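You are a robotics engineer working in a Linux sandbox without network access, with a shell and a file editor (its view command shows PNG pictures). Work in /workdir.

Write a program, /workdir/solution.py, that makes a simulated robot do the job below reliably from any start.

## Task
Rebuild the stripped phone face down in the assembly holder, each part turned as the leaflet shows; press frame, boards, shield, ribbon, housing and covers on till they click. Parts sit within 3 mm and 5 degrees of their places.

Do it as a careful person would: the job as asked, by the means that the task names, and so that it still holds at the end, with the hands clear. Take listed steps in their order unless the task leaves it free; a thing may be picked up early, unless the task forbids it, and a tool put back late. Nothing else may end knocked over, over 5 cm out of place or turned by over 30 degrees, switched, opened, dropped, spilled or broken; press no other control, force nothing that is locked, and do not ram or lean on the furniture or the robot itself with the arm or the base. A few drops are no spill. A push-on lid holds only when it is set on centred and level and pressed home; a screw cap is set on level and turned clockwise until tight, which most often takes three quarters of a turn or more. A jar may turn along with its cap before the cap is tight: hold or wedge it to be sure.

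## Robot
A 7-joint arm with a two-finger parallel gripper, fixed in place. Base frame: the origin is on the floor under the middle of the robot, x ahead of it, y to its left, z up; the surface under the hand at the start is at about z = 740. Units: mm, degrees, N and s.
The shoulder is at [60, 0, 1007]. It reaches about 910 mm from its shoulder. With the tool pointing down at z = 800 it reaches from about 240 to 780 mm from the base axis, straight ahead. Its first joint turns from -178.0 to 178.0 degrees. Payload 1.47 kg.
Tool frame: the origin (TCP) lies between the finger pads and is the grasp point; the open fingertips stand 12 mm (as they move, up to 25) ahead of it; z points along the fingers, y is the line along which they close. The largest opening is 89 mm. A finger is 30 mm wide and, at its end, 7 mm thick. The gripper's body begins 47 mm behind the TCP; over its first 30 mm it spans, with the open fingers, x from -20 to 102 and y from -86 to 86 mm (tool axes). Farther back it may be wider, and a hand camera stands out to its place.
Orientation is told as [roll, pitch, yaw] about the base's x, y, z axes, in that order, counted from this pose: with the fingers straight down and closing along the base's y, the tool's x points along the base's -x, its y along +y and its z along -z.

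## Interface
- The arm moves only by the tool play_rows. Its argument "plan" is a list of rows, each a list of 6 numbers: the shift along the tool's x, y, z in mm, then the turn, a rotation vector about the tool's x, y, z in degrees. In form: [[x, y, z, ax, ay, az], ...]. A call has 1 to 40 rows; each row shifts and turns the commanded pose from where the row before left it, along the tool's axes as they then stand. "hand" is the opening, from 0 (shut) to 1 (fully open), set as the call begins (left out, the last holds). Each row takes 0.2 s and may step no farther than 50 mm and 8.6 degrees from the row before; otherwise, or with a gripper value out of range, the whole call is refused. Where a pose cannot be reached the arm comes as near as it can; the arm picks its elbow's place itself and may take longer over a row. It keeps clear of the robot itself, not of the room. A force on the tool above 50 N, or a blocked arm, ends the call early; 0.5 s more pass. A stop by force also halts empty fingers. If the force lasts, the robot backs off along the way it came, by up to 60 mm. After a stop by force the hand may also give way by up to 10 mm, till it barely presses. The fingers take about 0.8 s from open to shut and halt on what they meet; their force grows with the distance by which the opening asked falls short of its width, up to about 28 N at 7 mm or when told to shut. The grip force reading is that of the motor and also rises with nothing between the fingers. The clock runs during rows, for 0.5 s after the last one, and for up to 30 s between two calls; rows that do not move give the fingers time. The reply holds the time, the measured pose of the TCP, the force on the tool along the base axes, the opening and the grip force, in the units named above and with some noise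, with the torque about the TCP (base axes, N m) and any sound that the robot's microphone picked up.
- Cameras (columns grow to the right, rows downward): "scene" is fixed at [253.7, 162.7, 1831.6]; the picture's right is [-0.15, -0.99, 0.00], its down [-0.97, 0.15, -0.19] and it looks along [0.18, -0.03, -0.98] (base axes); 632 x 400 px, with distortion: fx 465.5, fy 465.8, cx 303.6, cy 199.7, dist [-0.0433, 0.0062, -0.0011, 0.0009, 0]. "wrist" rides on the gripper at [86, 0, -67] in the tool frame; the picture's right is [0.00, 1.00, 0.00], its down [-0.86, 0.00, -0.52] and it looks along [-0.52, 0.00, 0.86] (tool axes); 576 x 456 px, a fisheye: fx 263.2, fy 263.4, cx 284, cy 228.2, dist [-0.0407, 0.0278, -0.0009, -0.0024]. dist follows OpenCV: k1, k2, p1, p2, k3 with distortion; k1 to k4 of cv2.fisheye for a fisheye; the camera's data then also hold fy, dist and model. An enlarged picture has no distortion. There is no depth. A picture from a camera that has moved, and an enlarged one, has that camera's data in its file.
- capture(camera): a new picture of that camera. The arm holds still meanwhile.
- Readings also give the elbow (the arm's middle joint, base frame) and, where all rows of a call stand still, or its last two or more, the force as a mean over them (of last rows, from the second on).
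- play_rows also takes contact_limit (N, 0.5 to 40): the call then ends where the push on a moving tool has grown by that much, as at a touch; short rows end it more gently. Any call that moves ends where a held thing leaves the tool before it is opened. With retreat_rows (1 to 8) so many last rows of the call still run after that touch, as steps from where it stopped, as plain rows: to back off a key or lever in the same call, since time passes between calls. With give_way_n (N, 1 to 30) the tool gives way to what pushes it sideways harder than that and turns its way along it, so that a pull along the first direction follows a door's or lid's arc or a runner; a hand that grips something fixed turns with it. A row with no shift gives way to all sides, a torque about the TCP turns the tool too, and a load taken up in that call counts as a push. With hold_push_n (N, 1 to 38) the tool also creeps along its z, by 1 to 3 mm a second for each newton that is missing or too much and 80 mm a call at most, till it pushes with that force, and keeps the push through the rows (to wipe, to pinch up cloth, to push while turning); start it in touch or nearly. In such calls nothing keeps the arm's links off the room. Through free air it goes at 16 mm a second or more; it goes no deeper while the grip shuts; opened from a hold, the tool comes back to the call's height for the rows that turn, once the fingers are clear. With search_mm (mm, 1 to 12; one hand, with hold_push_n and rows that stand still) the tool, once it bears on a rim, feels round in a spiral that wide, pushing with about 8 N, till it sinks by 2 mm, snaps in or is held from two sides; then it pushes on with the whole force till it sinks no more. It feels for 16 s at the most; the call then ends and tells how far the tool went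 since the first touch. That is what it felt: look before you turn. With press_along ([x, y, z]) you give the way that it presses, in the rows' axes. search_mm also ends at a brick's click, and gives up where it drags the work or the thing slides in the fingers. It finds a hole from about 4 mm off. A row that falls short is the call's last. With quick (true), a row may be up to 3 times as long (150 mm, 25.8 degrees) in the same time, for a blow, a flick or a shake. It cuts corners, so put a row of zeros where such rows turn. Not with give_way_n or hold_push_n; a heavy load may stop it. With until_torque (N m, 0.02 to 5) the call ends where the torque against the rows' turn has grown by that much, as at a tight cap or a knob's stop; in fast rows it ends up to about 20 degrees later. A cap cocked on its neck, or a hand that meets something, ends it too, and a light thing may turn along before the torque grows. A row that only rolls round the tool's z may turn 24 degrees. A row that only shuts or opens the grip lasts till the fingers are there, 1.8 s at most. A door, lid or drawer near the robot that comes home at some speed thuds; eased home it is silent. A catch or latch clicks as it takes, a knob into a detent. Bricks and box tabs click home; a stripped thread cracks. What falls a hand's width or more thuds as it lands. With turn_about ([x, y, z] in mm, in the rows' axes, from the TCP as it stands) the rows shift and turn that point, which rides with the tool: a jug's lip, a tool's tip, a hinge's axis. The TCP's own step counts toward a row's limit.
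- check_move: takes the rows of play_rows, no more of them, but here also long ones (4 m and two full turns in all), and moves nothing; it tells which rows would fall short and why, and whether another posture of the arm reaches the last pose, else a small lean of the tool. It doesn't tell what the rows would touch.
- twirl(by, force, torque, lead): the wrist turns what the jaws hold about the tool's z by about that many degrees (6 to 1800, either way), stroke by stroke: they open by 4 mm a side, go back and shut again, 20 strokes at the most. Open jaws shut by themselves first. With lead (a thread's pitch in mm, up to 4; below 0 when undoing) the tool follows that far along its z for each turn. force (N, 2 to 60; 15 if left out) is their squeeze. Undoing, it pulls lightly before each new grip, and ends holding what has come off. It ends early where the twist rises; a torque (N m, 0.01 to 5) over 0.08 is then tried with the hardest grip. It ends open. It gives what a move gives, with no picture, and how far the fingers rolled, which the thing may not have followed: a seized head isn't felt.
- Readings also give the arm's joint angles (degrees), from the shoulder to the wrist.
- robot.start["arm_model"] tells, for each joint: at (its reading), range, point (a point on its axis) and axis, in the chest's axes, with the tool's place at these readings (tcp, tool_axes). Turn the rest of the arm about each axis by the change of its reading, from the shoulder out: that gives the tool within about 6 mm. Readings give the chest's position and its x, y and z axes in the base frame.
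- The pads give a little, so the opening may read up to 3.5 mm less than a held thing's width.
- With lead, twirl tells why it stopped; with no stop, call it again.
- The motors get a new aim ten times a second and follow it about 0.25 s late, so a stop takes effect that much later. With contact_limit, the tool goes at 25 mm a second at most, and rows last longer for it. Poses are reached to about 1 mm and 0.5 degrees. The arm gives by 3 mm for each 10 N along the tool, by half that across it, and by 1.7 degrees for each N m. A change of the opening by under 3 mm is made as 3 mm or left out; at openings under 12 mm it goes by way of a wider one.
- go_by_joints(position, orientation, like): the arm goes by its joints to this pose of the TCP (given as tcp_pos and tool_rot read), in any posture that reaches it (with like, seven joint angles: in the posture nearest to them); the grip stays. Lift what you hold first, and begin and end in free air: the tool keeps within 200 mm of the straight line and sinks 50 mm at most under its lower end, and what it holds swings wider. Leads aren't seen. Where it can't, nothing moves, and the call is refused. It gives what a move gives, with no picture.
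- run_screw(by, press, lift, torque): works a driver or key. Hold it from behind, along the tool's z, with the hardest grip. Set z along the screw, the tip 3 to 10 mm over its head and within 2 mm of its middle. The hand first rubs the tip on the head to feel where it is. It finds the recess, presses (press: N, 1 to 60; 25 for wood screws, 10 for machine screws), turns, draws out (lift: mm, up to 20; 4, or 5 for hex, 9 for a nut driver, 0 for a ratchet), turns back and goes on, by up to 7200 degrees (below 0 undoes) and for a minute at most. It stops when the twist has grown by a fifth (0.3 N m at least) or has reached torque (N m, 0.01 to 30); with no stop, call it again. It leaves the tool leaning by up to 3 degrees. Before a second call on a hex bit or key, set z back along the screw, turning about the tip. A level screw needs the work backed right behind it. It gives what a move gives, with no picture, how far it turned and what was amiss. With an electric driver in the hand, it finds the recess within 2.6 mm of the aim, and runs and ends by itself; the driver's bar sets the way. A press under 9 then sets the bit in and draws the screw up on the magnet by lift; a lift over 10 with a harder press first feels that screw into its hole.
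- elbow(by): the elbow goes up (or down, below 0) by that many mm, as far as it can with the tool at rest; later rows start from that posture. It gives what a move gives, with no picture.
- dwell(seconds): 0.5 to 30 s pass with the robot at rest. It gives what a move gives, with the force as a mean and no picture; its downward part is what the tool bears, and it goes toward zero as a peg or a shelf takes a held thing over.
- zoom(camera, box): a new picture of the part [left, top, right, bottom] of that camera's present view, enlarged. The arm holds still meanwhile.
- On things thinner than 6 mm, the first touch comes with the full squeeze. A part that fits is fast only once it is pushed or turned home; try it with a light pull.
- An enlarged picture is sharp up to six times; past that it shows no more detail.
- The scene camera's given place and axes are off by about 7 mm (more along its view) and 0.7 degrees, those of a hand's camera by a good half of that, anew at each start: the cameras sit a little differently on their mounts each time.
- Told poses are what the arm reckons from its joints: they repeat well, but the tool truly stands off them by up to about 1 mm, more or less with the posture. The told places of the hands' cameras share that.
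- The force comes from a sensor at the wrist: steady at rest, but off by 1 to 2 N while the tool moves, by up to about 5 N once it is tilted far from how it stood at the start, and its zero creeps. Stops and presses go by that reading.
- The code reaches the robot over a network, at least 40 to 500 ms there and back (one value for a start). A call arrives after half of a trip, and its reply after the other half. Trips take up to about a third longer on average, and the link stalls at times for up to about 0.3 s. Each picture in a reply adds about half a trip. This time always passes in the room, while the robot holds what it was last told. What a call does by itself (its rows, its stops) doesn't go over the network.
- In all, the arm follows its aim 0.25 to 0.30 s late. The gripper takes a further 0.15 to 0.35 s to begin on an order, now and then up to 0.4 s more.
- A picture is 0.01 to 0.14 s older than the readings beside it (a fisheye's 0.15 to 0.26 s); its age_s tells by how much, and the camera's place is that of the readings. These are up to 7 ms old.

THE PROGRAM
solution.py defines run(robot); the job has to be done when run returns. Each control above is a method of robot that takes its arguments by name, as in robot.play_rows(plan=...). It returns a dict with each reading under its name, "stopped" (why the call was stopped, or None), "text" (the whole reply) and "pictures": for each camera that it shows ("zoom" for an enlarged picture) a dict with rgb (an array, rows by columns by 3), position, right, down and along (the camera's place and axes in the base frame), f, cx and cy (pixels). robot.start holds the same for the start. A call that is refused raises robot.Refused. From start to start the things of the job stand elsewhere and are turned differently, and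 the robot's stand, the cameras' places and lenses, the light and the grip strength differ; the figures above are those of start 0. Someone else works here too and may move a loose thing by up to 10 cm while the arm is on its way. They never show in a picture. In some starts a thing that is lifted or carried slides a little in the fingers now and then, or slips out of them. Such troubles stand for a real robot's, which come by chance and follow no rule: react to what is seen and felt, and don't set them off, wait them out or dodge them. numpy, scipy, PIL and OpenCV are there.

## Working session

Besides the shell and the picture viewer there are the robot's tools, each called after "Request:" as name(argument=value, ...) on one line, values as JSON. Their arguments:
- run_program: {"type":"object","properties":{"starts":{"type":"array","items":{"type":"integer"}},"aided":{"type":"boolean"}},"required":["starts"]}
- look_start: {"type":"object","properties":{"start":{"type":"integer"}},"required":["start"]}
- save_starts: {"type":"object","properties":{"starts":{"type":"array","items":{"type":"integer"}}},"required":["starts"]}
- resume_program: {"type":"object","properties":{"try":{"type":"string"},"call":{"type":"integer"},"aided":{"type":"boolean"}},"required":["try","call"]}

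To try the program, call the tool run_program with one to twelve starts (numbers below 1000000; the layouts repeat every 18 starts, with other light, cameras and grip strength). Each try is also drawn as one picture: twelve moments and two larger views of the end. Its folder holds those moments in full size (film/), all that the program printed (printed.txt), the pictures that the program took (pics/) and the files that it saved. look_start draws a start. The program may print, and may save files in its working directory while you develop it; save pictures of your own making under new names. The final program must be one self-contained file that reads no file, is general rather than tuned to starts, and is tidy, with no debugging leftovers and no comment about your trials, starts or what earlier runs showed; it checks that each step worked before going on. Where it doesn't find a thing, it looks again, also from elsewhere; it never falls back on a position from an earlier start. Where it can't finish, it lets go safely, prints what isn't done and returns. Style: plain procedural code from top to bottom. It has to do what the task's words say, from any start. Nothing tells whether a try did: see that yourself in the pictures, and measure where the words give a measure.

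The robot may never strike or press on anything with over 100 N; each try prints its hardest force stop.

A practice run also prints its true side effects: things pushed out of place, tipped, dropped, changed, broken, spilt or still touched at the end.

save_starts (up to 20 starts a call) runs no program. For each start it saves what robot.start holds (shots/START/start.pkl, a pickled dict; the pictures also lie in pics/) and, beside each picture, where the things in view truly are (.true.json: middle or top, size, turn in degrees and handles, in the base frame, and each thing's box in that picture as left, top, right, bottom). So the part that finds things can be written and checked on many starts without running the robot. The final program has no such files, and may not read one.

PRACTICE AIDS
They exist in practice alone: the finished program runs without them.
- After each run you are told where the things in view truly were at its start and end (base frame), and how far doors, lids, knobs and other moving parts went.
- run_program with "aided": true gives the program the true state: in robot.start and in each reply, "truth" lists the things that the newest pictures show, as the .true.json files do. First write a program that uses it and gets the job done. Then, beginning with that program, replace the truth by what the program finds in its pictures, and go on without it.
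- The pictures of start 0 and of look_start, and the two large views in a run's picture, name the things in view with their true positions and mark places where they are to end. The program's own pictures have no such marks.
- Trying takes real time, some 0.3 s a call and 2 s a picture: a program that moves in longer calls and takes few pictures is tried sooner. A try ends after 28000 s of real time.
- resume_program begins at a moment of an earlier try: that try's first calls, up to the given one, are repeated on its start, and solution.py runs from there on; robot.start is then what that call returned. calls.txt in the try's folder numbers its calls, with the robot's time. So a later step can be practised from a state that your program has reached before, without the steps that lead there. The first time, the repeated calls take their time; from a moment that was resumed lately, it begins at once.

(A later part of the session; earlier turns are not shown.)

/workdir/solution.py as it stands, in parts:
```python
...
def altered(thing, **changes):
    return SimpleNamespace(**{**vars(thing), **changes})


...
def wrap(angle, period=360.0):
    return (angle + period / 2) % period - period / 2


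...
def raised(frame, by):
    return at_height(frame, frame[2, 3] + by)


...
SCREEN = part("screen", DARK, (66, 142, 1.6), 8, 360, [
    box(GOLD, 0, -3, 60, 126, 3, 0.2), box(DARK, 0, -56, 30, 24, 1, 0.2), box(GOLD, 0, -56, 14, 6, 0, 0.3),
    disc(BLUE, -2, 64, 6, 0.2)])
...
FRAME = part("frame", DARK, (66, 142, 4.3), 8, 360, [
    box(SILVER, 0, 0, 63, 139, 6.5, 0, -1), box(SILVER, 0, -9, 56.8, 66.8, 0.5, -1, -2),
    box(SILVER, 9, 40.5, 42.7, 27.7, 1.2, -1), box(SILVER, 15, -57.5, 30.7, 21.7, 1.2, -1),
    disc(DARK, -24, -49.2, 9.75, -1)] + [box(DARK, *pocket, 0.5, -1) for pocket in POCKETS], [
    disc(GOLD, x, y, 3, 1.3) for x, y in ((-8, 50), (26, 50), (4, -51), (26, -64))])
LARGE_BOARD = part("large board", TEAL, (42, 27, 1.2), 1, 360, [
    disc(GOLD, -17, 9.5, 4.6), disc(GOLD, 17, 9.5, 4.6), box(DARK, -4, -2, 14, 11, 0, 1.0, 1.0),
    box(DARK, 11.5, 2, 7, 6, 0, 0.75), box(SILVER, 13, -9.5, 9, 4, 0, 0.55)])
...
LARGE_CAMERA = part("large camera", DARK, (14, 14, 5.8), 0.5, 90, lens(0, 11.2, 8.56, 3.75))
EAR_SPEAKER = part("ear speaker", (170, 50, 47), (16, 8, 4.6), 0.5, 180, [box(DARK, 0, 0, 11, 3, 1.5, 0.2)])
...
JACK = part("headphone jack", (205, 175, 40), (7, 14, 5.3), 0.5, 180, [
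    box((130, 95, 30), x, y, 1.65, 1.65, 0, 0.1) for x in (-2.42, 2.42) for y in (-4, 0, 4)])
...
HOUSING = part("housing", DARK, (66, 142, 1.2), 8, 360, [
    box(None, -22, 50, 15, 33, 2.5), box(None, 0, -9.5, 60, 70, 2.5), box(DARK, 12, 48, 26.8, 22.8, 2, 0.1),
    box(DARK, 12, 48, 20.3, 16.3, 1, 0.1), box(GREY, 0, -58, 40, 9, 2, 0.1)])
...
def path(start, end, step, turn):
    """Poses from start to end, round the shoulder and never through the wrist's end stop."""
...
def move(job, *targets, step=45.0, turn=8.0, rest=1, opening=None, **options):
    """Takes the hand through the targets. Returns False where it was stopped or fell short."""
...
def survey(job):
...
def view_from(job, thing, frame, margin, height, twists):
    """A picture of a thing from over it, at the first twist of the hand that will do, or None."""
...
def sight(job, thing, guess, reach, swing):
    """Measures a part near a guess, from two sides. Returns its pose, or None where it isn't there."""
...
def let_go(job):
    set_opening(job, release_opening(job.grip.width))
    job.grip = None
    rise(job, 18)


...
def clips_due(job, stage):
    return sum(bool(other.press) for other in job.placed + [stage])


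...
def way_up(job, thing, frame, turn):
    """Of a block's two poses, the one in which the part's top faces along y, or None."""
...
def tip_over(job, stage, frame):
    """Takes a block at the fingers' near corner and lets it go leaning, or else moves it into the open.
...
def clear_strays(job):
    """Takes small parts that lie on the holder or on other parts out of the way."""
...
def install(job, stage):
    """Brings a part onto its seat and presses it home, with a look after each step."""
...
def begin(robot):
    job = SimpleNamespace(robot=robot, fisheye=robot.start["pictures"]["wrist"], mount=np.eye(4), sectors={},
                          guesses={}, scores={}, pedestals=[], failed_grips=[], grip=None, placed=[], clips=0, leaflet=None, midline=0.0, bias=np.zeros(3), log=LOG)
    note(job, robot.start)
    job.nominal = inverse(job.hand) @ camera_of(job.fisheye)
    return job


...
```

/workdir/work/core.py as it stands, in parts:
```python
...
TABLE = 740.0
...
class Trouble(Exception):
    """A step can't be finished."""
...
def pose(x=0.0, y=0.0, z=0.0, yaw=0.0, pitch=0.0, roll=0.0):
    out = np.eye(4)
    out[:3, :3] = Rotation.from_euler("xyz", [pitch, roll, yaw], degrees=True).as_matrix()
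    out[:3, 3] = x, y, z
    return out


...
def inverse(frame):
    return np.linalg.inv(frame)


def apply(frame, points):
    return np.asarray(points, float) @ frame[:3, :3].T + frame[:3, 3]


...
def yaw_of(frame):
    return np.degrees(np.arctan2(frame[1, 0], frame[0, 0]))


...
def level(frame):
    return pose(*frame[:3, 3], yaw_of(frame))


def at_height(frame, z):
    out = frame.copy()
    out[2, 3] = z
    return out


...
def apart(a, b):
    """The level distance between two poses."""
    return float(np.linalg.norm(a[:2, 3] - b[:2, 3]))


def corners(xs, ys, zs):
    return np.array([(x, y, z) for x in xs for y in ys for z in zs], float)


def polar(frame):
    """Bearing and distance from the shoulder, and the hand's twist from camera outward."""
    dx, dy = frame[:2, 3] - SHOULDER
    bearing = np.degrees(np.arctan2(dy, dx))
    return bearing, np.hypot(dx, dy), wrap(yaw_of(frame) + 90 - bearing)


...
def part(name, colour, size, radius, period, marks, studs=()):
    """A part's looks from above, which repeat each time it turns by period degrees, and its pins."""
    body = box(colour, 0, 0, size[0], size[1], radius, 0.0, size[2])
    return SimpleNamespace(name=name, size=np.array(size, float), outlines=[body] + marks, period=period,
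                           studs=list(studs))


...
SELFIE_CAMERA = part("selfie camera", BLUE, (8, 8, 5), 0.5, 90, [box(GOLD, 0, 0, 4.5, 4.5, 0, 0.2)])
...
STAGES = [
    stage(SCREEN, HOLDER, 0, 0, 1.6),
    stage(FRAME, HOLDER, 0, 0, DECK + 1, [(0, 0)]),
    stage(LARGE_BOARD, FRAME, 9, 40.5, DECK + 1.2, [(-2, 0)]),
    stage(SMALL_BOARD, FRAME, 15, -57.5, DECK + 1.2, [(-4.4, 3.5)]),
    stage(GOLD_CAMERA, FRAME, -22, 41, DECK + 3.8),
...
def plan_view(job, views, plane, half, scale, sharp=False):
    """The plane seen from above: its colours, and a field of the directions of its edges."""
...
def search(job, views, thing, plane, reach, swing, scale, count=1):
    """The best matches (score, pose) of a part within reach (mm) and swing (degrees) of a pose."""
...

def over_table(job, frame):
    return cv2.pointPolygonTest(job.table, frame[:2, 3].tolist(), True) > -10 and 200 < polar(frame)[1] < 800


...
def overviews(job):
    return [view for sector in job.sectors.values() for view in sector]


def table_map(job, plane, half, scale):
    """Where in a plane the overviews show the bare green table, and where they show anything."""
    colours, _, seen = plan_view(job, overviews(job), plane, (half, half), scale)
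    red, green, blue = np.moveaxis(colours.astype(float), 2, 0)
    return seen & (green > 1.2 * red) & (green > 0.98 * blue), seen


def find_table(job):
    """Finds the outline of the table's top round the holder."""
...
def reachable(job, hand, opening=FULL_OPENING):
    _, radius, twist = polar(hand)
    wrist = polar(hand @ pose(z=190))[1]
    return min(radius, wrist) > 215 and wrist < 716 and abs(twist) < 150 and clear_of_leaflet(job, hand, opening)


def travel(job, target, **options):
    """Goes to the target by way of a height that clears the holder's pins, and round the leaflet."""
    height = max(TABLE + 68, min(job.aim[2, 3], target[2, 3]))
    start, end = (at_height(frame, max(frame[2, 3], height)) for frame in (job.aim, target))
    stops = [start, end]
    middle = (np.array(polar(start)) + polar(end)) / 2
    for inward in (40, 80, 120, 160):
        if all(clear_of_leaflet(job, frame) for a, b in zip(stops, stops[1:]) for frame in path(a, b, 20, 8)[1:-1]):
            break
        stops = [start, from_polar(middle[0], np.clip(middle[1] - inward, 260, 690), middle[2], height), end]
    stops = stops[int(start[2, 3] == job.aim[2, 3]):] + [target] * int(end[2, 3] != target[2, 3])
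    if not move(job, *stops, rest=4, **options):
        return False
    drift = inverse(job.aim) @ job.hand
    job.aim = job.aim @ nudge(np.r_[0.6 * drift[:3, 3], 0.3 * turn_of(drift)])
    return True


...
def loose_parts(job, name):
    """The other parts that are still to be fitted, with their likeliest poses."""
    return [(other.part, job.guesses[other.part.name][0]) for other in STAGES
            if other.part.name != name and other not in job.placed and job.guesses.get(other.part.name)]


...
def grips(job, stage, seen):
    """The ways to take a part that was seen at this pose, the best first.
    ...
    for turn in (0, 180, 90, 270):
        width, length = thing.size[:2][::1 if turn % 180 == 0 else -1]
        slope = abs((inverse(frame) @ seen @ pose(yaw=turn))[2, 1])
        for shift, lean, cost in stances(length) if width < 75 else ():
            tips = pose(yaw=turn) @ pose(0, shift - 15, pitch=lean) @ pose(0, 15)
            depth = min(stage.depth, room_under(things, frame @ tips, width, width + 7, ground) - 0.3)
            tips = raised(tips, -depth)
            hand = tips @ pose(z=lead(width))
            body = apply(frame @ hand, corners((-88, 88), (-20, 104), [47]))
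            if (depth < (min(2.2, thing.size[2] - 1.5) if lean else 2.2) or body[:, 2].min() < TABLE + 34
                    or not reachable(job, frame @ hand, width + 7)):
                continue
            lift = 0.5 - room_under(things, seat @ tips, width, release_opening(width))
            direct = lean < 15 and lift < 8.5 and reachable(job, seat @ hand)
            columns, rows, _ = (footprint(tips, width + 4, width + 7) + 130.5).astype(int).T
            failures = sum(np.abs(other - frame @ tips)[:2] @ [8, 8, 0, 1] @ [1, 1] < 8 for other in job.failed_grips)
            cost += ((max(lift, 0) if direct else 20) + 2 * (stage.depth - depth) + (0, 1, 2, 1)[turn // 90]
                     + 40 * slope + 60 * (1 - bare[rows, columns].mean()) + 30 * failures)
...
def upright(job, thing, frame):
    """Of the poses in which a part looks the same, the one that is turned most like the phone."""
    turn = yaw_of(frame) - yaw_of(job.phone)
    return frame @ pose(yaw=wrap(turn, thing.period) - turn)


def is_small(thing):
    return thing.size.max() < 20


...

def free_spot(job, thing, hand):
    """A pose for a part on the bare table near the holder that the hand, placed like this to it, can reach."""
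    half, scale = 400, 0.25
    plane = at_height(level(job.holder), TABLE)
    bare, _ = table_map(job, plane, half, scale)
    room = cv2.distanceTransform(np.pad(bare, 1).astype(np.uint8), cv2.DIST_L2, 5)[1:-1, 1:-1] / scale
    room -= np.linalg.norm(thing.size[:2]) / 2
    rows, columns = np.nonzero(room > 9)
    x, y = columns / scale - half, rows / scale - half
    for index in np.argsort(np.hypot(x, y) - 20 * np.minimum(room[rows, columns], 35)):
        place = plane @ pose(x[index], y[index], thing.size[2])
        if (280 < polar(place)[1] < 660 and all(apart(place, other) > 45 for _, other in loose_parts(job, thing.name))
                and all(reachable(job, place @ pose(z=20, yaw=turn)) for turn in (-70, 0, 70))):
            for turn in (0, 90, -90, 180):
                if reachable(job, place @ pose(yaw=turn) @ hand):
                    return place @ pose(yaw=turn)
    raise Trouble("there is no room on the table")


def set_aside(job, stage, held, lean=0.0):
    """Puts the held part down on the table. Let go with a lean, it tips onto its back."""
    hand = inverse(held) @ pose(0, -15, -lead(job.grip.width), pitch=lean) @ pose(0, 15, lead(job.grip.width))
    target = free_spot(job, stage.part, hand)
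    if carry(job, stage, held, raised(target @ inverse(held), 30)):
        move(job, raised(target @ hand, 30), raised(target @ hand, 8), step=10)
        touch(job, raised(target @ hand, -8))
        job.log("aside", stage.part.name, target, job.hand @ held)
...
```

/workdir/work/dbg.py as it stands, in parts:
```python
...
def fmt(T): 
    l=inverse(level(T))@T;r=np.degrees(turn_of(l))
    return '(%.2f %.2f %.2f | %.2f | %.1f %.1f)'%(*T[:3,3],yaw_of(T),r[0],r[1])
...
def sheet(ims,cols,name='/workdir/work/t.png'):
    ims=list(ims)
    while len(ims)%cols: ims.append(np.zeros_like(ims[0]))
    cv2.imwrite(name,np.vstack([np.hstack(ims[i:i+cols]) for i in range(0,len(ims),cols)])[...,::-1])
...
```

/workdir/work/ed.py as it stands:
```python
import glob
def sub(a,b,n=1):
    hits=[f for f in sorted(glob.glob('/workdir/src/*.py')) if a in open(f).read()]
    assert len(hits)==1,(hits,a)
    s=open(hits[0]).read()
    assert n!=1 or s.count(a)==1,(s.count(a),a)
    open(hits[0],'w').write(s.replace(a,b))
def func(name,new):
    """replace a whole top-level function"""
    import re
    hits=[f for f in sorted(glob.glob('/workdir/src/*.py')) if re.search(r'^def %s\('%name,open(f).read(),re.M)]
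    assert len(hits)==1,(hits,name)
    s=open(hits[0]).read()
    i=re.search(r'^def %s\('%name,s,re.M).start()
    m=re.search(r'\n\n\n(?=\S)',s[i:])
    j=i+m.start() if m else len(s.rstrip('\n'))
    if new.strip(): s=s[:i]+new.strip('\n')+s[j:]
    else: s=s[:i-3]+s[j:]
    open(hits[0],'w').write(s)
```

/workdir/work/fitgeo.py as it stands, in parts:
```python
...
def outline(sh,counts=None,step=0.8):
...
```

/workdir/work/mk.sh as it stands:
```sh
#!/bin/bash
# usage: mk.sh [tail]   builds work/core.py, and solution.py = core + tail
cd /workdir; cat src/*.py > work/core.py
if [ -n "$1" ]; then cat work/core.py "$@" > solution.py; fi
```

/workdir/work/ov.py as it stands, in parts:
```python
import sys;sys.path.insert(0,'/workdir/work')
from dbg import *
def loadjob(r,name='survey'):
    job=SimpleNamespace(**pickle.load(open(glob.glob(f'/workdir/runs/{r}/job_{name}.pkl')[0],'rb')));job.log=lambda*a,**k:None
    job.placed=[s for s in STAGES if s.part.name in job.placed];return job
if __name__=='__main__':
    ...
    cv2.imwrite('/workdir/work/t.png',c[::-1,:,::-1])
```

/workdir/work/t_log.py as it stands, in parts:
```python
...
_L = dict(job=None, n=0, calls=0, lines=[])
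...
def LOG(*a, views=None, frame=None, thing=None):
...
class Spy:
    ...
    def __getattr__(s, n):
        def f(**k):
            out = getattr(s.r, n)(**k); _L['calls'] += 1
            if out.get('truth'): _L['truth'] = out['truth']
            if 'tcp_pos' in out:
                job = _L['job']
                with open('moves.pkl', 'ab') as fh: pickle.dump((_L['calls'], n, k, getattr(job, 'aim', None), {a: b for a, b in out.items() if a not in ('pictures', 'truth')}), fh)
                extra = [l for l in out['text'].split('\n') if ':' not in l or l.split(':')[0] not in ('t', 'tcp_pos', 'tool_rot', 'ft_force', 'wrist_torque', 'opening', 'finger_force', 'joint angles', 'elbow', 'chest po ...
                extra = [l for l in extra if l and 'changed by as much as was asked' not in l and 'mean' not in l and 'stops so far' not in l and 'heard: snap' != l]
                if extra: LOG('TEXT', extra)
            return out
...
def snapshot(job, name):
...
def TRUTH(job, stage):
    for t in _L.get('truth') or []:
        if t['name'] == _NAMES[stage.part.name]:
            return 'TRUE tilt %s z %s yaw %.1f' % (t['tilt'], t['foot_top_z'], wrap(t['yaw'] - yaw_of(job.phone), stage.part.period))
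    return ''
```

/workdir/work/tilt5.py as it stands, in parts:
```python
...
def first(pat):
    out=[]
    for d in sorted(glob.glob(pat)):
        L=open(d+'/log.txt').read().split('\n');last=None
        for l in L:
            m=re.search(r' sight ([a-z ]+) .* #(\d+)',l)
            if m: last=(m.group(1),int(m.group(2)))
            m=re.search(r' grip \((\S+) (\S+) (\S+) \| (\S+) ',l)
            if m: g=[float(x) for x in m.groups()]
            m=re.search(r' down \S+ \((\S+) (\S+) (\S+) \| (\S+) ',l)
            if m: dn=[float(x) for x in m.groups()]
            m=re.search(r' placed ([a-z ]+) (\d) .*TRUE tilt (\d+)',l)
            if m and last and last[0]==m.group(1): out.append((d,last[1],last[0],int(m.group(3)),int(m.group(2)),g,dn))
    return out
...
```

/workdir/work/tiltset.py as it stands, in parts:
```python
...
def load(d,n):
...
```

```bash
cd /workdir/work; cat > e4.py <<'E'
from ed import *
func('free_spot','''
def free_spot(job, thing, hand):
    """A pose for a part on the bare table near the holder that the hand, placed like this to it, can reach."""
    half, scale = 560, 0.25
    plane = at_height(level(job.holder), TABLE)
    bare, _ = table_map(job, plane, half, scale)
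    room = cv2.distanceTransform(np.pad(bare, 1).astype(np.uint8), cv2.DIST_L2, 5)[1:-1, 1:-1] / scale
    radius = np.linalg.norm(thing.size[:2]) / 2
    rows, columns = np.nonzero(room > radius + 9)
    x, y = columns / scale - half, rows / scale - half
    low = low_points(pose(z=TABLE + thing.size[2]) @ hand)

    def body_is_clear(place):
        points = apply(place, low)
        cells = np.clip((apply(inverse(plane), points)[:, 1::-1] + half) * scale, 0, len(room) - 1).astype(int)
        return not any(on_table(job, point) > 0 for point in points[room[tuple(cells.T)] < 4])

    for index in np.argsort(np.hypot(x, y) - 20 * np.minimum(room[rows, columns] - radius, 35)):
        place = plane @ pose(x[index], y[index], thing.size[2])
        if (280 < polar(place)[1] < 660 and all(apart(place, other) > 45 for _, other in loose_parts(job, thing.name))
                and all(reachable(job, place @ pose(z=20, yaw=turn)) for turn in (-70, 0, 70))):
            for turn in (0, 90, -90, 180):
                if reachable(job, place @ pose(yaw=turn) @ hand) and body_is_clear(place @ pose(yaw=turn)):
                    return place @ pose(yaw=turn)
    raise Trouble("there is no room on the table")
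''')
sub('''def travel(job, target''','''def low_points(hand):
    """The points on the gripper's body, its camera and the wrist that wouldn't clear the holder's pins."""
    points = apply(hand, np.vstack([corners(np.arange(-88, 89, 22), (-21, 103), (47, 77)),
                                    corners((-40, 0, 40), [-40], np.arange(110, 260, 20))]))
    return points[points[:, 2] < TABLE + 34]


def travel(job, target''')
sub('''            body = apply(frame @ hand, corners((-88, 88), (-20, 104), [47]))
''','')
sub("body[:, 2].min() < TABLE + 34","len(low_points(frame @ hand))")
sub('''def over_table(job, frame):
    return cv2.pointPolygonTest(job.table, frame[:2, 3].tolist(), True) > -10 and 200 < polar(frame)[1] < 800
''','''def table_margin(job, point):
    """How far a point lies inside the table's outline."""
    return cv2.pointPolygonTest(job.table, point[:2].tolist(), True)


def over_table(job, frame):
    return table_margin(job, frame[:2, 3]) > -10 and 200 < polar(frame)[1] < 800
''')
sub("on_table(job, point) > 0","table_margin(job, point) > 10")
E
python3 e4.py; ./mk.sh; cat > fs.py <<'E'
from ov import *
ims=[]
for d in sorted(glob.glob('/workdir/runs/035*')):
    r=d.split('/')[-1];job=loadjob(r);find_table(job);out=[]
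    for lean in (0,55,68,74):
        held=pose(0,-13,6.5-25);hand=inverse(held)@pose(0,-15,-25,pitch=lean)@pose(0,15,25);t=time.time()
        try: p=free_spot(job,SELFIE_CAMERA,hand);o=inverse(job.holder)@p;out.append('%.0f %.0f y%.0f tw%.0f r%.0f %.1fs'%(*o[:2,3],yaw_of(o),polar(p@hand)[2],polar(p)[1],time.time()-t))
        except Trouble: out.append('none')
    print(r,out)
    pl=at_height(level(job.holder),740);c,_,_=plan_view(job,overviews(job),pl,(600,330),.36)
    h=apply(inverse(pl),np.c_[job.table[:,0],np.zeros(len(job.table))])[:,:2]*.36+np.array(c.shape[1::-1])/2
    cv2.polylines(c,[h.astype(np.int32)],True,(255,0,0),1);ims.append(c[::-1].copy())
sheet(ims,3)
E
python3 fs.py
```

```text
035_start36 ['96 64 y-0 tw2 r501 0.1s', '96 64 y-0 tw2 r501 0.1s', '96 104 y90 tw94 r541 0.2s', '24 -140 y-90 tw-104 r302 0.2s']
035_start38 ['-92 84 y90 tw69 r499 0.1s', '-92 84 y0 tw-20 r499 0.1s', '200 128 y90 tw106 r529 0.4s', '200 128 y90 tw106 r529 0.4s']
035_start39 ['0 -136 y0 tw-3 r369 0.1s', '0 -136 y90 tw89 r369 0.1s', '-8 -176 y90 tw89 r330 0.3s', '-12 -176 y90 tw89 r330 0.3s']
035_start42 ['-96 64 y90 tw79 r629 0.1s', '-96 64 y-0 tw-11 r629 0.1s', '-0 -136 y-0 tw-2 r419 0.1s', '-4 -136 y-0 tw-3 r419 0.1s']
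035_start43 ['96 72 y90 tw96 r513 0.1s', '96 72 y0 tw8 r513 0.1s', '128 76 y90 tw103 r522 0.2s', '-108 124 y-90 tw-106 r576 0.2s']
035_start44 ['-96 52 y-0 tw-15 r456 0.1s', '-96 52 y-0 tw-16 r456 0.1s', '-204 -100 y-90 tw-131 r367 0.2s', '-188 -132 y-0 tw-42 r332 0.2s']
035_start45 ['-92 92 y0 tw-19 r631 0.1s', '-92 92 y0 tw-20 r631 0.1s', '-12 -136 y0 tw-20 r390 0.1s', '-24 -136 y0 tw-22 r394 0.1s']
035_start46 ['96 44 y0 tw3 r547 0.1s', '96 44 y0 tw3 r547 0.1s', '-92 100 y-90 tw-106 r623 0.2s', '-204 -96 y0 tw-35 r488 0.6s']
035_start47 ['-0 -136 y-0 tw-14 r310 0.1s', '-0 -136 y90 tw78 r310 0.1s', '16 -156 y-90 tw-106 r287 0.2s', '24 -160 y-90 tw-105 r281 0.2s']
035_start49 ['92 92 y-0 tw7 r601 0.1s', '92 92 y-0 tw7 r601 0.1s', '-84 -112 y-0 tw-15 r405 0.2s', '120 92 y90 tw102 r605 0.2s']
035_start50 ['52 -132 y-0 tw26 r285 0.1s', '52 -132 y90 tw119 r285 0.1s', '112 132 y90 tw112 r552 0.2s', '108 132 y90 tw112 r551 0.2s']
035_start51 ['0 -136 y0 tw11 r427 0.1s', '0 -136 y0 tw12 r427 0.1s', '0 -136 y0 tw12 r427 0.1s', '0 -136 y0 tw12 r427 0.1s']
```

View /workdir/work/t.png

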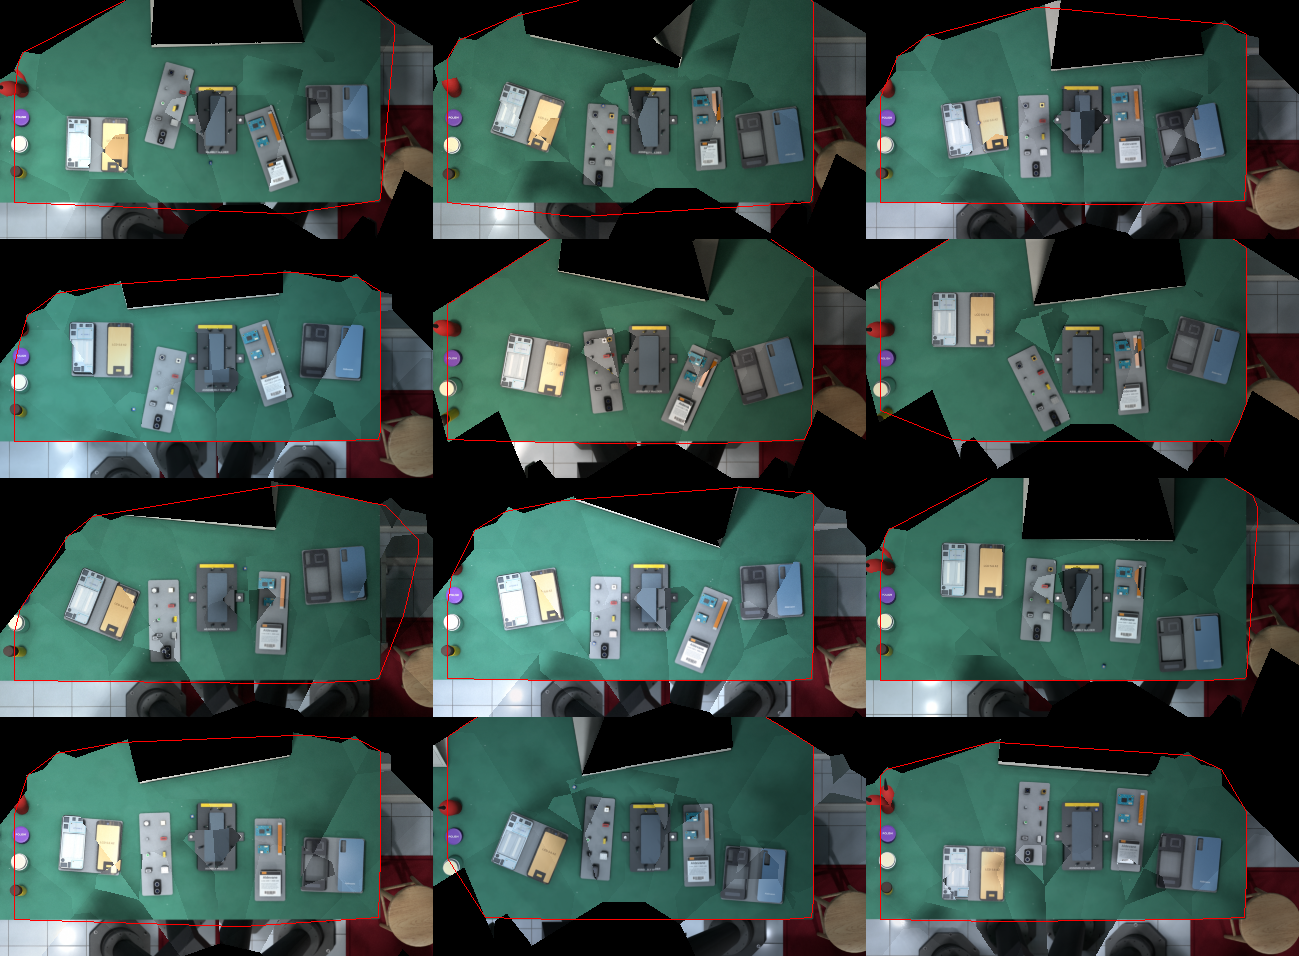

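```bash
cd /workdir/work; cat > gr2.py <<'E'
from ov import *
import re
for r in ('035_start36','035_start50'):
    job=loadjob(r);find_table(job);L=open(f'/workdir/runs/{r}/log.txt').read().split('\n')
    for i,st in enumerate(STAGES[:16]):
        j=loadjob(r,STAGES[i-1].part.name.replace(' ','_') if i else 'strays');j.sectors=job.sectors;j.table=job.table;j.failed_grips=[]
        j.pedestals=[p for p in j.pedestals if is_small(p[0])]
        k=[n for n,l in enumerate(L) if ' grip ' in l and ' sight '+st.part.name in L[n-1]][-1 if st.part is SELFIE_CAMERA else 0]
        v=[float(x) for x in re.search(r'\((\S+) (\S+) (\S+) \| (\S+)',L[k-1]).groups()];t=time.time()
        g=grips(j,st,upright(j,st.part,pose(*v)))[0];print(st.part.name[:8],L[k][16:70],'|',fmt(g.tips),g.direct,'%.1f %.1fs'%(g.cost,time.time()-t))
    if r=='035_start36':
        for g in grips(j,st,pose(544.24,-206.54,753.16,-91.59)@pose(pitch=5))[:3]: print(fmt(g.tips),g.direct,g.depth,g.cost)
        for g in grips(j,st,pose(544.24,-106.54,741.0,-91.59))[:3]: print(fmt(g.tips),g.direct,g.depth,g.cost)
E
python3 gr2.py; ls ../shots | tr '\n' ' '
```

```text
screen (0.00 0.00 -8.00 | 0.00 | 0.0 0.0) True 0.00 | (0.00 0.00 -8.00 | 0.00 | 0.0 0.0) True 0.0 2.4s
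frame (0.00 0.00 -8.00 | 0.00 | 0.0 0.0) True 3.90 | (0.00 0.00 -8.00 | 0.00 | 0.0 0.0) True 3.9 1.8s
large bo (0.00 0.00 -6.50 | 90.00 | 0.0 0.0) True 7.70 | (0.00 0.00 -6.50 | 90.00 | 0.0 0.0) True 7.8 1.8s
small bo (0.00 0.00 -6.50 | 0.00 | 0.0 0.0) True 6.90 | (0.00 0.00 -6.50 | 0.00 | 0.0 0.0) True 6.9 1.2s
gold cam (0.00 7.00 -6.50 | 0.00 | 0.0 0.0) True 5.86 | (0.00 7.00 -6.50 | 0.00 | 0.0 0.0) True 5.9 1.1s
large ca (0.00 -5.00 -6.50 | 0.00 | 0.0 0.0) True 5.75 | (0.00 -5.00 -6.50 | 0.00 | 0.0 0.0) True 5.8 1.1s
ear spea (0.00 -5.00 -6.50 | 0.00 | 0.0 0.0) True 6.60 | (0.00 -5.00 -6.50 | 0.00 | 0.0 0.0) True 6.6 1.4s
selfie c (0.00 -8.00 -5.42 | 0.00 | 0.0 0.0) True 10.08 | (0.00 -8.00 -5.42 | 0.00 | 0.0 0.0) True 10.1 1.2s
vibratio (0.00 0.00 -6.50 | 0.00 | 0.0 0.0) True 5.13 | (0.00 0.00 -6.50 | 0.00 | 0.0 0.0) True 5.1 0.8s
loudspea (0.00 7.00 -6.50 | 0.00 | 0.0 0.0) True 5.28 | (0.00 7.00 -6.50 | 0.00 | 0.0 0.0) True 5.3 1.2s
headphon (0.00 7.00 -6.50 | 0.00 | 0.0 0.0) True 7.92 | (0.00 7.00 -6.50 | 0.00 | 0.0 0.0) True 7.9 1.4s
battery (0.00 3.00 -6.50 | 0.00 | 0.0 0.0) True 5.28 | (0.00 3.00 -6.50 | 0.00 | 0.0 0.0) True 5.3 2.2s
shield (0.00 2.00 -6.50 | 0.00 | 0.0 0.0) True 5.29 | (0.00 2.00 -6.50 | 0.00 | 0.0 0.0) True 5.3 1.8s
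ribbon (0.00 3.00 -6.50 | 0.00 | 0.0 0.0) True 6.26 | (0.00 3.00 -6.50 | 0.00 | 0.0 0.0) True 6.3 1.4s
housing (0.00 0.00 -8.00 | 0.00 | 0.0 0.0) True 3.40 | (0.00 0.00 -8.00 | 0.00 | 0.0 0.0) True 3.4 2.0s
back pla (0.00 0.00 -8.00 | 0.00 | 0.0 0.0) True 7.20 | (0.00 0.00 -8.00 | 0.00 | 0.0 0.0) True 7.2 3.4s
(0.00 7.00 -6.68 | 0.00 | 0.0 0.0) True 6.675598315270986 8.951186949523976
(0.00 6.00 -6.59 | 0.00 | 0.0 0.0) True 6.5884425725233315 8.979048161373916
(0.00 5.00 -6.50 | 0.00 | 0.0 0.0) True 6.501286829775677 9.006909373223744
(0.00 12.17 2.63 | 0.00 | 12.0 0.0) True 0.49208830918219065 27.01582338163562
(0.00 10.17 2.63 | 0.00 | 12.0 0.0) True 0.49208830918219065 27.315823381635617
(0.00 14.17 2.63 | 0.00 | 12.0 0.0) True 0.49208830918219065 27.315823381635617
screen (0.00 0.00 -8.00 | 0.00 | 0.0 0.0) True 0.00 | (0.00 0.00 -8.00 | 0.00 | 0.0 0.0) True 0.0 2.4s
frame (0.00 0.00 -8.00 | 0.00 | 0.0 0.0) True 3.90 | (0.00 0.00 -8.00 | 0.00 | 0.0 0.0) True 3.9 1.8s
large bo (0.00 7.00 -6.50 | 0.00 | 0.0 0.0) True 7.28 | (0.00 7.00 -6.50 | 0.00 | 0.0 0.0) True 7.3 1.5s
small bo (0.00 0.00 -6.50 | 0.00 | 0.0 0.0) True 6.76 | (0.00 0.00 -6.50 | 0.00 | 0.0 0.0) True 6.8 1.3s
gold cam (0.00 7.00 -6.50 | 0.00 | 0.0 0.0) True 5.95 | (0.00 7.00 -6.50 | 0.00 | 0.0 0.0) True 6.0 0.9s
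large ca (0.00 -5.00 -6.50 | 0.00 | 0.0 0.0) True 5.83 | (0.00 -5.00 -6.50 | 0.00 | 0.0 0.0) True 5.8 0.9s
ear spea (0.00 -5.00 -6.50 | 0.00 | 0.0 0.0) True 6.73 | (0.00 -5.00 -6.50 | 0.00 | 0.0 0.0) True 6.7 1.1s
selfie c (0.00 -8.00 -4.87 | 0.00 | 0.0 0.0) True 9.51 | (0.00 -8.00 -4.87 | 0.00 | 0.0 0.0) True 9.5 1.0s
vibratio (0.00 0.00 -6.50 | 0.00 | 0.0 0.0) True 5.09 | (0.00 0.00 -6.50 | 0.00 | 0.0 0.0) True 5.1 0.8s
loudspea (0.00 7.00 -6.50 | 0.00 | 0.0 0.0) True 5.16 | (0.00 7.00 -6.50 | 0.00 | 0.0 0.0) True 5.2 1.0s
headphon (0.00 7.00 -6.50 | 0.00 | 0.0 0.0) True 7.90 | (0.00 7.00 -6.50 | 0.00 | 0.0 0.0) True 7.9 1.2s
battery (0.00 3.00 -6.50 | 0.00 | 0.0 0.0) True 5.28 | (0.00 3.00 -6.50 | 0.00 | 0.0 0.0) True 5.3 2.5s
shield (0.00 2.00 -6.50 | 0.00 | 0.0 0.0) True 5.33 | (0.00 2.00 -6.50 | 0.00 | 0.0 0.0) True 5.3 1.4s
ribbon (0.00 3.00 -6.50 | 0.00 | 0.0 0.0) True 6.30 | (0.00 3.00 -6.50 | 0.00 | 0.0 0.0) True 6.3 1.6s
housing (0.00 0.00 -8.00 | 0.00 | 0.0 0.0) True 3.40 | (0.00 0.00 -8.00 | 0.00 | 0.0 0.0) True 3.4 3.3s
back pla (0.00 0.00 -8.00 | 0.00 | 0.0 0.0) True 7.20 | (0.00 0.00 -8.00 | 0.00 | 0.0 0.0) True 7.2 3.3s
0 1 10 11 12 13 14 15 16 17 2 3 4 5 6 7 8 9 
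```

```bash
cd /workdir/work; python3 - <<'E'
s=open('t_log.py').read()
s=s.replace("if out.get('truth'): _L['truth'] = out['truth']","if out.get('truth'): _L['truth'] = list({t['name']: t for t in (_L.get('truth') or []) + out['truth']}.values())")
s=s.replace("return 'TRUE tilt %s z %s yaw %.1f' % (t['tilt'], t['foot_top_z'], wrap(t['yaw'] - yaw_of(job.phone), stage.part.period))","return 'TRUE tilt %s z %s yaw %.1f at %s' % (t['tilt'], t['foot_top_z'], wrap(t['yaw'] - yaw_of(job.phone), stage.part.period), apply(inverse(job.holder), t['middle'])[:2].round())")
open('t_log.py','w').write(s)
import pickle
K={tuple(pickle.load(open(f'/workdir/shots/{i}/start.pkl','rb'))['tcp_pos']):i for i in range(18)}
open('t_ids.py','w').write('_IDS = %r\n'%K+'''def start_id(robot):
    return min(_IDS.items(), key=lambda kv: np.abs(np.array(kv[0]) - robot.start['tcp_pos']).sum())[1]
''')
print(K)
E
cat > t_drop.py <<'E'
_carry, _locate = carry, locate
_D = dict(due=False, rng=None, after=False)
def carry(job, stage, held, target):
    if not _D['due']:
        return _carry(job, stage, held, target)
    _D['due'] = False; _D['after'] = True
    move(job, raised(job.aim, 8), step=4, rest=0)
    h = TABLE + 68
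    a, b = at_height(job.aim, max(h, job.aim[2, 3])), at_height(target, max(h, target[2, 3]))
    P = path(a, b, 5, 100); n = len(P)
    k = int(min(n - 1, _D['rng'].uniform(0, 26)))
    move(job, a, P[k], step=35, rest=0)
    move(job, P[min(n - 1, k + 14)], step=35, rest=1, opening=job.grip.width + 8)
    job.guesses[stage.part.name] = [at_height(level(job.hand @ held), TABLE + 12)]
    job.log("DROPPED", stage.part.name, k * 5)
    job.grip = None
    return False
def locate(job, stage):
    try:
        if _D['after']:
            last = job.guesses[stage.part.name][0]
            view = view_from(job, stage.part, last, 125, 190, (0, 70, -70, 110, -110))
            if view: LOG('LANDED', stage.part.name, TRUTH(job, stage), views=[view], frame=None, thing=stage.part)
        return _locate(job, stage)
    finally:
        _D['after'] = False
def flip(job, stage):
    thing = stage.part; w, l, h = thing.size
    turn = 0 if w >= l else 90
    block = part(thing.name, thing.outlines[0].colour, (max(w, l), min(w, l), h), .5, 180, [])
    for _ in range(4):
        frame = level(locate(job, stage)) @ pose(yaw=turn)
        if tip_over(job, altered(stage, part=block), frame, True): break
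    side = part(thing.name, thing.outlines[0].colour, (max(w, l), h, min(w, l)), .3, 180, [])
    for _ in range(4):
        frame = sight(job, side, job.guesses[thing.name][0], 16, 25)
        LOG('FLIP1', thing.name, frame, TRUTH(job, stage))
        if frame is None: return
        frame = way_up(job, thing, frame, -turn if turn else 0) if turn == 0 else way_up(job, thing, frame, 90)
        if frame is None: return
        job.guesses[thing.name] = [frame]
        if tip_over(job, altered(stage, part=side), frame @ pose(yaw=180), False): break
    _D['after'] = True
    frame = locate(job, stage)
    LOG('FLIP2', thing.name, frame, TRUTH(job, stage))
def run(robot):
    job = _L['job'] = begin(Spy(robot)); me = start_id(robot)
    rng = _D['rng'] = np.random.default_rng(me + SEED)
    try:
        survey(job); snapshot(job, 'survey')
        clear_strays(job); snapshot(job, 'strays')
    except Exception:
        return LOG('FAIL', traceback.format_exc()[-400:].replace('\n', ' '))
    for stage in STAGES:
        try:
            if me in FLIPS:
                if stage.part in FLIPS[me]: flip(job, stage)
                continue
            _D['due'] = (STAGES.index(stage) + me + SEED) % 2 == 0
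            install(job, stage); snapshot(job, stage.part.name)
        except Exception:
            LOG('FAIL', stage.part.name, TRUTH(job, stage), traceback.format_exc()[-300:].replace('\n', ' '))
            if job.grip: let_go(job)
            job.guesses[stage.part.name] = []
            if stage.part in (SCREEN, FRAME, LARGE_BOARD): return
            job.clips = clips_due(job, stage); job.placed.append(stage)
            if stage.part is HOUSING: return
E
cat > t_cfg.py <<'E'
SEED = 0
FLIPS = {0: (SELFIE_CAMERA, JACK), 6: (LARGE_CAMERA, EAR_SPEAKER)}
E
./mk.sh work/t_log.py work/t_ids.py work/t_cfg.py work/t_drop.py; python3 -c "import ast;ast.parse(open('/workdir/solution.py').read())"; python3 -m pyflakes ../solution.py 2>/dev/null | head
```

```text
{(479.4, -45.9, 993.9): 0, (460.3, -50.6, 987.4): 1, (457.6, 69.6, 1042.0): 2, (443.7, 130.0, 1038.5): 3, (166.1, 455.2, 1069.4): 4, (416.9, 184.7, 1040.0): 5, (213.7, 350.4, 1059.3): 6, (446.2, -203.3, 1089.2): 7, (404.2, -224.9, 1083.4): 8, (139.9, 359.1, 1088.4): 9, (232.1, 469.1, 1087.6): 10, (231.7, 346.5, 1035.5): 11, (367.4, 135.9, 1091.6): 12, (475.9, 241.4, 993.7): 13, (444.4, 144.5, 1014.3): 14, (471.3, 250.7, 987.0): 15, (466.1, -260.4, 1024.9): 16, (438.8, -144.9, 1034.6): 17}
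```

Request:
run_program(starts=[0,6,1,5,12,13,16,17,9,10], aided=true)

```text
start 0: the program crashed; ended at 188 s after 68 calls; force stops 0; side effects: none; picture: runs/037_start0/film.png
truly, at the start (base frame, mm): copper backed screen middle [428.0, 358.0, 754.0], turned -92.0 degrees; large camera module middle [623.0, 205.0, 756.0], turned -105.0 degrees; gold camera module middle [611.0, 162.0, 756.0], turned -105.0 degrees; blue selfie camera middle [378.0, 92.0, 743.0], turned 2.0 degrees; red ear speaker middle [571.0, 173.0, 755.0], turned -105.0 degrees; round vibration motor middle [542.0, 227.0, 755.0], turned -105.0 degrees; black loudspeaker middle [502.0, 238.0, 756.0], turned -105.0 degrees; yellow headphone jack middle [530.0, 184.0, 756.0], turned -105.0 degrees; white pouch battery middle [360.0, -98.0, 755.0], turned -71.0 degrees; pocketed middle frame middle [431.0, 458.0, 756.0], turned -92.0 degrees; large teal circuit board middle [487.0, -35.0, 754.0], turned -71.0 degrees; small teal port board middle [440.0, -51.0, 755.0], turned -71.0 degrees; silver shield can middle [490.0, 195.0, 754.0], turned -105.0 degrees; orange ribbon link middle [481.0, -84.0, 753.0], turned -71.0 degrees; black inner housing middle [516.0, -210.0, 752.0], turned -89.0 degrees; steel blue back plate middle [517.0, -310.0, 754.0], turned -89.0 degrees
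truly, at the end (base frame, mm): copper backed screen middle [428.0, 358.0, 754.0], turned -92.0 degrees; large camera module middle [623.0, 205.0, 756.0], turned -105.0 degrees; gold camera module middle [611.0, 162.0, 756.0], turned -105.0 degrees; blue selfie camera middle [566.0, -37.0, 744.0], turned 90.0 degrees; red ear speaker middle [571.0, 173.0, 755.0], turned -105.0 degrees; black loudspeaker middle [502.0, 238.0, 756.0], turned -105.0 degrees; white pouch battery middle [360.0, -98.0, 755.0], turned -71.0 degrees; pocketed middle frame middle [431.0, 458.0, 756.0], turned -92.0 degrees; large teal circuit board middle [487.0, -35.0, 754.0], turned -71.0 degrees; small teal port board middle [440.0, -51.0, 755.0], turned -71.0 degrees; silver shield can middle [490.0, 195.0, 754.0], turned -105.0 degrees; orange ribbon link middle [481.0, -84.0, 753.0], turned -71.0 degrees; black inner housing middle [516.0, -210.0, 752.0], turned -89.0 degrees; steel blue back plate middle [517.0, -310.0, 754.0], turned -89.0 degrees; twin lens cover middle [451.0, 229.0, 755.0], turned -105.0 degrees; circuit rest middle [418.0, -78.0, 746.0], turned -71.0 degrees
Traceback (most recent call last):
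  File "solution.py", line 1616, in run
    if stage.part in FLIPS[me]: flip(job, stage)
                                ~~~~^^^^^^^^^^^^
  File "solution.py", line 1596, in flip
    LOG('FLIP1', thing.name, frame, TRUTH(job, stage))
                                    ~~~~~^^^^^^^^^^^^
  File "solution.py", line 1553, in TRUTH
    return 'TRUE tilt %s z %s yaw %.1f at %s' % (t['tilt'], t['foot_top_z'], wrap(t['yaw'] - yaw_of(job.phone), stage.part.period), apply(inverse(job.holder), t['middle'])[:2].round())
                                                                                                                                                               ~^^^^^^^^^^
KeyError: 'middle'

During handling of the above exception, another exception occurred:

Traceback (most recent call last):
  File "solution.py", line 1621, in run
    LOG('FAIL', stage.part.name, TRUTH(job, stage), traceback.format_exc()[-300:].replace('\n', ' '))
                                 ~~~~~^^^^^^^^^^^^
  File "solution.py", line 1553, in TRUTH
    return 'TRUE tilt %s z %s yaw %.1f at %s' % (t['tilt'], t['foot_top_z'], wrap(t['yaw'] - yaw_of(job.phone), stage.part.period), apply(inverse(job.holder), t['middle'])[:2].round())
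                                                                                                                                                               ~^^^^^^^^^^
KeyError: 'middle'

start 6: the program crashed; ended at 182 s after 77 calls; force stops 0; side effects: none; picture: runs/037_start6/film.png
truly, at the start (base frame, mm): copper backed screen middle [268.0, 609.0, 754.0], turned -46.0 degrees; large camera module middle [334.0, 512.0, 756.0], turned -56.0 degrees; gold camera module middle [358.0, 476.0, 756.0], turned -56.0 degrees; blue selfie camera middle [175.0, 469.0, 743.0], turned 46.0 degrees; red ear speaker middle [323.0, 452.0, 755.0], turned -56.0 degrees; black loudspeaker middle [229.0, 443.0, 756.0], turned -56.0 degrees; white pouch battery middle [501.0, 243.0, 755.0], turned -27.0 degrees; pocketed middle frame middle [198.0, 681.0, 756.0], turned -46.0 degrees; large teal circuit board middle [548.0, 377.0, 754.0], turned -27.0 degrees; small teal port board middle [526.0, 332.0, 755.0], turned -27.0 degrees; silver shield can middle [253.0, 406.0, 754.0], turned -56.0 degrees; orange ribbon link middle [578.0, 337.0, 753.0], turned -27.0 degrees; black inner housing middle [645.0, 228.0, 752.0], turned -49.0 degrees; steel blue back plate middle [711.0, 153.0, 754.0], turned -49.0 degrees; twin lens cover middle [202.0, 399.0, 755.0], turned -56.0 degrees; small parts rest middle [276.0, 448.0, 746.0], turned -56.0 degrees
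truly, at the end (base frame, mm): copper backed screen middle [268.0, 609.0, 754.0], turned -46.0 degrees; large camera module middle [527.0, 92.0, 747.0], turned 45.0 degrees; gold camera module middle [358.0, 476.0, 756.0], turned -56.0 degrees; red ear speaker middle [323.0, 452.0, 755.0], turned -56.0 degrees; black loudspeaker middle [229.0, 443.0, 756.0], turned -56.0 degrees; white pouch battery middle [501.0, 243.0, 755.0], turned -27.0 degrees; pocketed middle frame middle [198.0, 681.0, 756.0], turned -46.0 degrees; large teal circuit board middle [548.0, 377.0, 754.0], turned -27.0 degrees; small teal port board middle [526.0, 332.0, 755.0], turned -27.0 degrees; silver shield can middle [253.0, 406.0, 754.0], turned -56.0 degrees; orange ribbon link middle [578.0, 337.0, 753.0], turned -27.0 degrees; black inner housing middle [645.0, 228.0, 752.0], turned -49.0 degrees; steel blue back plate middle [711.0, 153.0, 754.0], turned -49.0 degrees; twin lens cover middle [202.0, 399.0, 755.0], turned -56.0 degrees; wide parts rest middle [678.0, 190.0, 746.0], turned -49.0 degrees; circuit rest middle [528.0, 297.0, 746.0], turned -27.0 degrees
Traceback (most recent call last):
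  File "solution.py", line 1616, in run
    if stage.part in FLIPS[me]: flip(job, stage)
                                ~~~~^^^^^^^^^^^^
  File "solution.py", line 1596, in flip
    LOG('FLIP1', thing.name, frame, TRUTH(job, stage))
                                    ~~~~~^^^^^^^^^^^^
  File "solution.py", line 1553, in TRUTH
    return 'TRUE tilt %s z %s yaw %.1f at %s' % (t['tilt'], t['foot_top_z'], wrap(t['yaw'] - yaw_of(job.phone), stage.part.period), apply(inverse(job.holder), t['middle'])[:2].round())
                                                                                                                                                               ~^^^^^^^^^^
KeyError: 'middle'

During handling of the above exception, another exception occurred:

Traceback (most recent call last):
  File "solution.py", line 1621, in run
    LOG('FAIL', stage.part.name, TRUTH(job, stage), traceback.format_exc()[-300:].replace('\n', ' '))
                                 ~~~~~^^^^^^^^^^^^
  File "solution.py", line 1553, in TRUTH
    return 'TRUE tilt %s z %s yaw %.1f at %s' % (t['tilt'], t['foot_top_z'], wrap(t['yaw'] - yaw_of(job.phone), stage.part.period), apply(inverse(job.holder), t['middle'])[:2].round())
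                                                                                                                                                               ~^^^^^^^^^^
KeyError: 'middle'

start 1: the program crashed; ended at 192 s after 79 calls; force stops 0; side effects: none; picture: runs/037_start1/film.png
truly, at the start (base frame, mm): copper backed screen middle [530.0, 261.0, 754.0], turned -94.0 degrees; large camera module middle [437.0, 166.0, 756.0], turned -76.0 degrees; gold camera module middle [447.0, 124.0, 756.0], turned -76.0 degrees; blue selfie camera middle [376.0, -27.0, 753.0], turned -85.0 degrees; red ear speaker middle [406.0, 114.0, 755.0], turned -76.0 degrees; round vibration motor middle [355.0, 147.0, 755.0], turned -76.0 degrees; black loudspeaker middle [314.0, 137.0, 756.0], turned -76.0 degrees; yellow headphone jack middle [365.0, 104.0, 756.0], turned -76.0 degrees; white pouch battery middle [379.0, -163.0, 755.0], turned -77.0 degrees; pocketed middle frame middle [537.0, 361.0, 756.0], turned -94.0 degrees; large teal circuit board middle [513.0, -114.0, 754.0], turned -77.0 degrees; small teal port board middle [464.0, -125.0, 755.0], turned -77.0 degrees; silver shield can middle [325.0, 94.0, 754.0], turned -76.0 degrees; orange ribbon link middle [501.0, -162.0, 753.0], turned -77.0 degrees; black inner housing middle [467.0, -274.0, 752.0], turned -96.0 degrees; steel blue back plate middle [457.0, -373.0, 754.0], turned -96.0 degrees
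truly, at the end (base frame, mm): copper backed screen middle [447.0, -25.0, 759.0], turned -90.0 degrees; large camera module middle [437.0, 166.0, 756.0], turned -76.0 degrees; gold camera module middle [447.0, 124.0, 756.0], turned -76.0 degrees; blue selfie camera middle [491.0, 72.0, 743.0], turned -90.0 degrees; red ear speaker middle [406.0, 114.0, 755.0], turned -76.0 degrees; round vibration motor middle [355.0, 147.0, 755.0], turned -76.0 degrees; black loudspeaker middle [314.0, 137.0, 756.0], turned -76.0 degrees; yellow headphone jack middle [365.0, 104.0, 756.0], turned -76.0 degrees; white pouch battery middle [379.0, -163.0, 755.0], turned -77.0 degrees; pocketed middle frame middle [537.0, 361.0, 756.0], turned -94.0 degrees; large teal circuit board middle [513.0, -114.0, 754.0], turned -77.0 degrees; small teal port board middle [464.0, -125.0, 755.0], turned -77.0 degrees; silver shield can middle [325.0, 94.0, 754.0], turned -76.0 degrees; orange ribbon link middle [501.0, -162.0, 753.0], turned -77.0 degrees; black inner housing middle [467.0, -274.0, 752.0], turned -96.0 degrees; steel blue back plate middle [457.0, -373.0, 754.0], turned -96.0 degrees
Traceback (most recent call last):
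  File "solution.py", line 1619, in run
    install(job, stage); snapshot(job, stage.part.name)
    ~~~~~~~^^^^^^^^^^^^
  File "solution.py", line 1481, in install
    if distance < 6: job.log("placed", name, attempt, off, job.clips - clips_due(job, stage), TRUTH(job, stage))
                                                                                              ~~~~~^^^^^^^^^^^^
  File "solution.py", line 1553, in TRUTH
    return 'TRUE tilt %s z %s yaw %.1f at %s' % (t['tilt'], t['foot_top_z'], wrap(t['yaw'] - yaw_of(job.phone), stage.part.period), apply(inverse(job.holder), t['middle'])[:2].round())
                                                                                                                                                               ~^^^^^^^^^^
KeyError: 'middle'

During handling of the above exception, another exception occurred:

Traceback (most recent call last):
  File "solution.py", line 1621, in run
    LOG('FAIL', stage.part.name, TRUTH(job, stage), traceback.format_exc()[-300:].replace('\n', ' '))
                                 ~~~~~^^^^^^^^^^^^
  File "solution.py", line 1553, in TRUTH
    return 'TRUE tilt %s z %s yaw %.1f at %s' % (t['tilt'], t['foot_top_z'], wrap(t['yaw'] - yaw_of(job.phone), stage.part.period), apply(inverse(job.holder), t['middle'])[:2].round())
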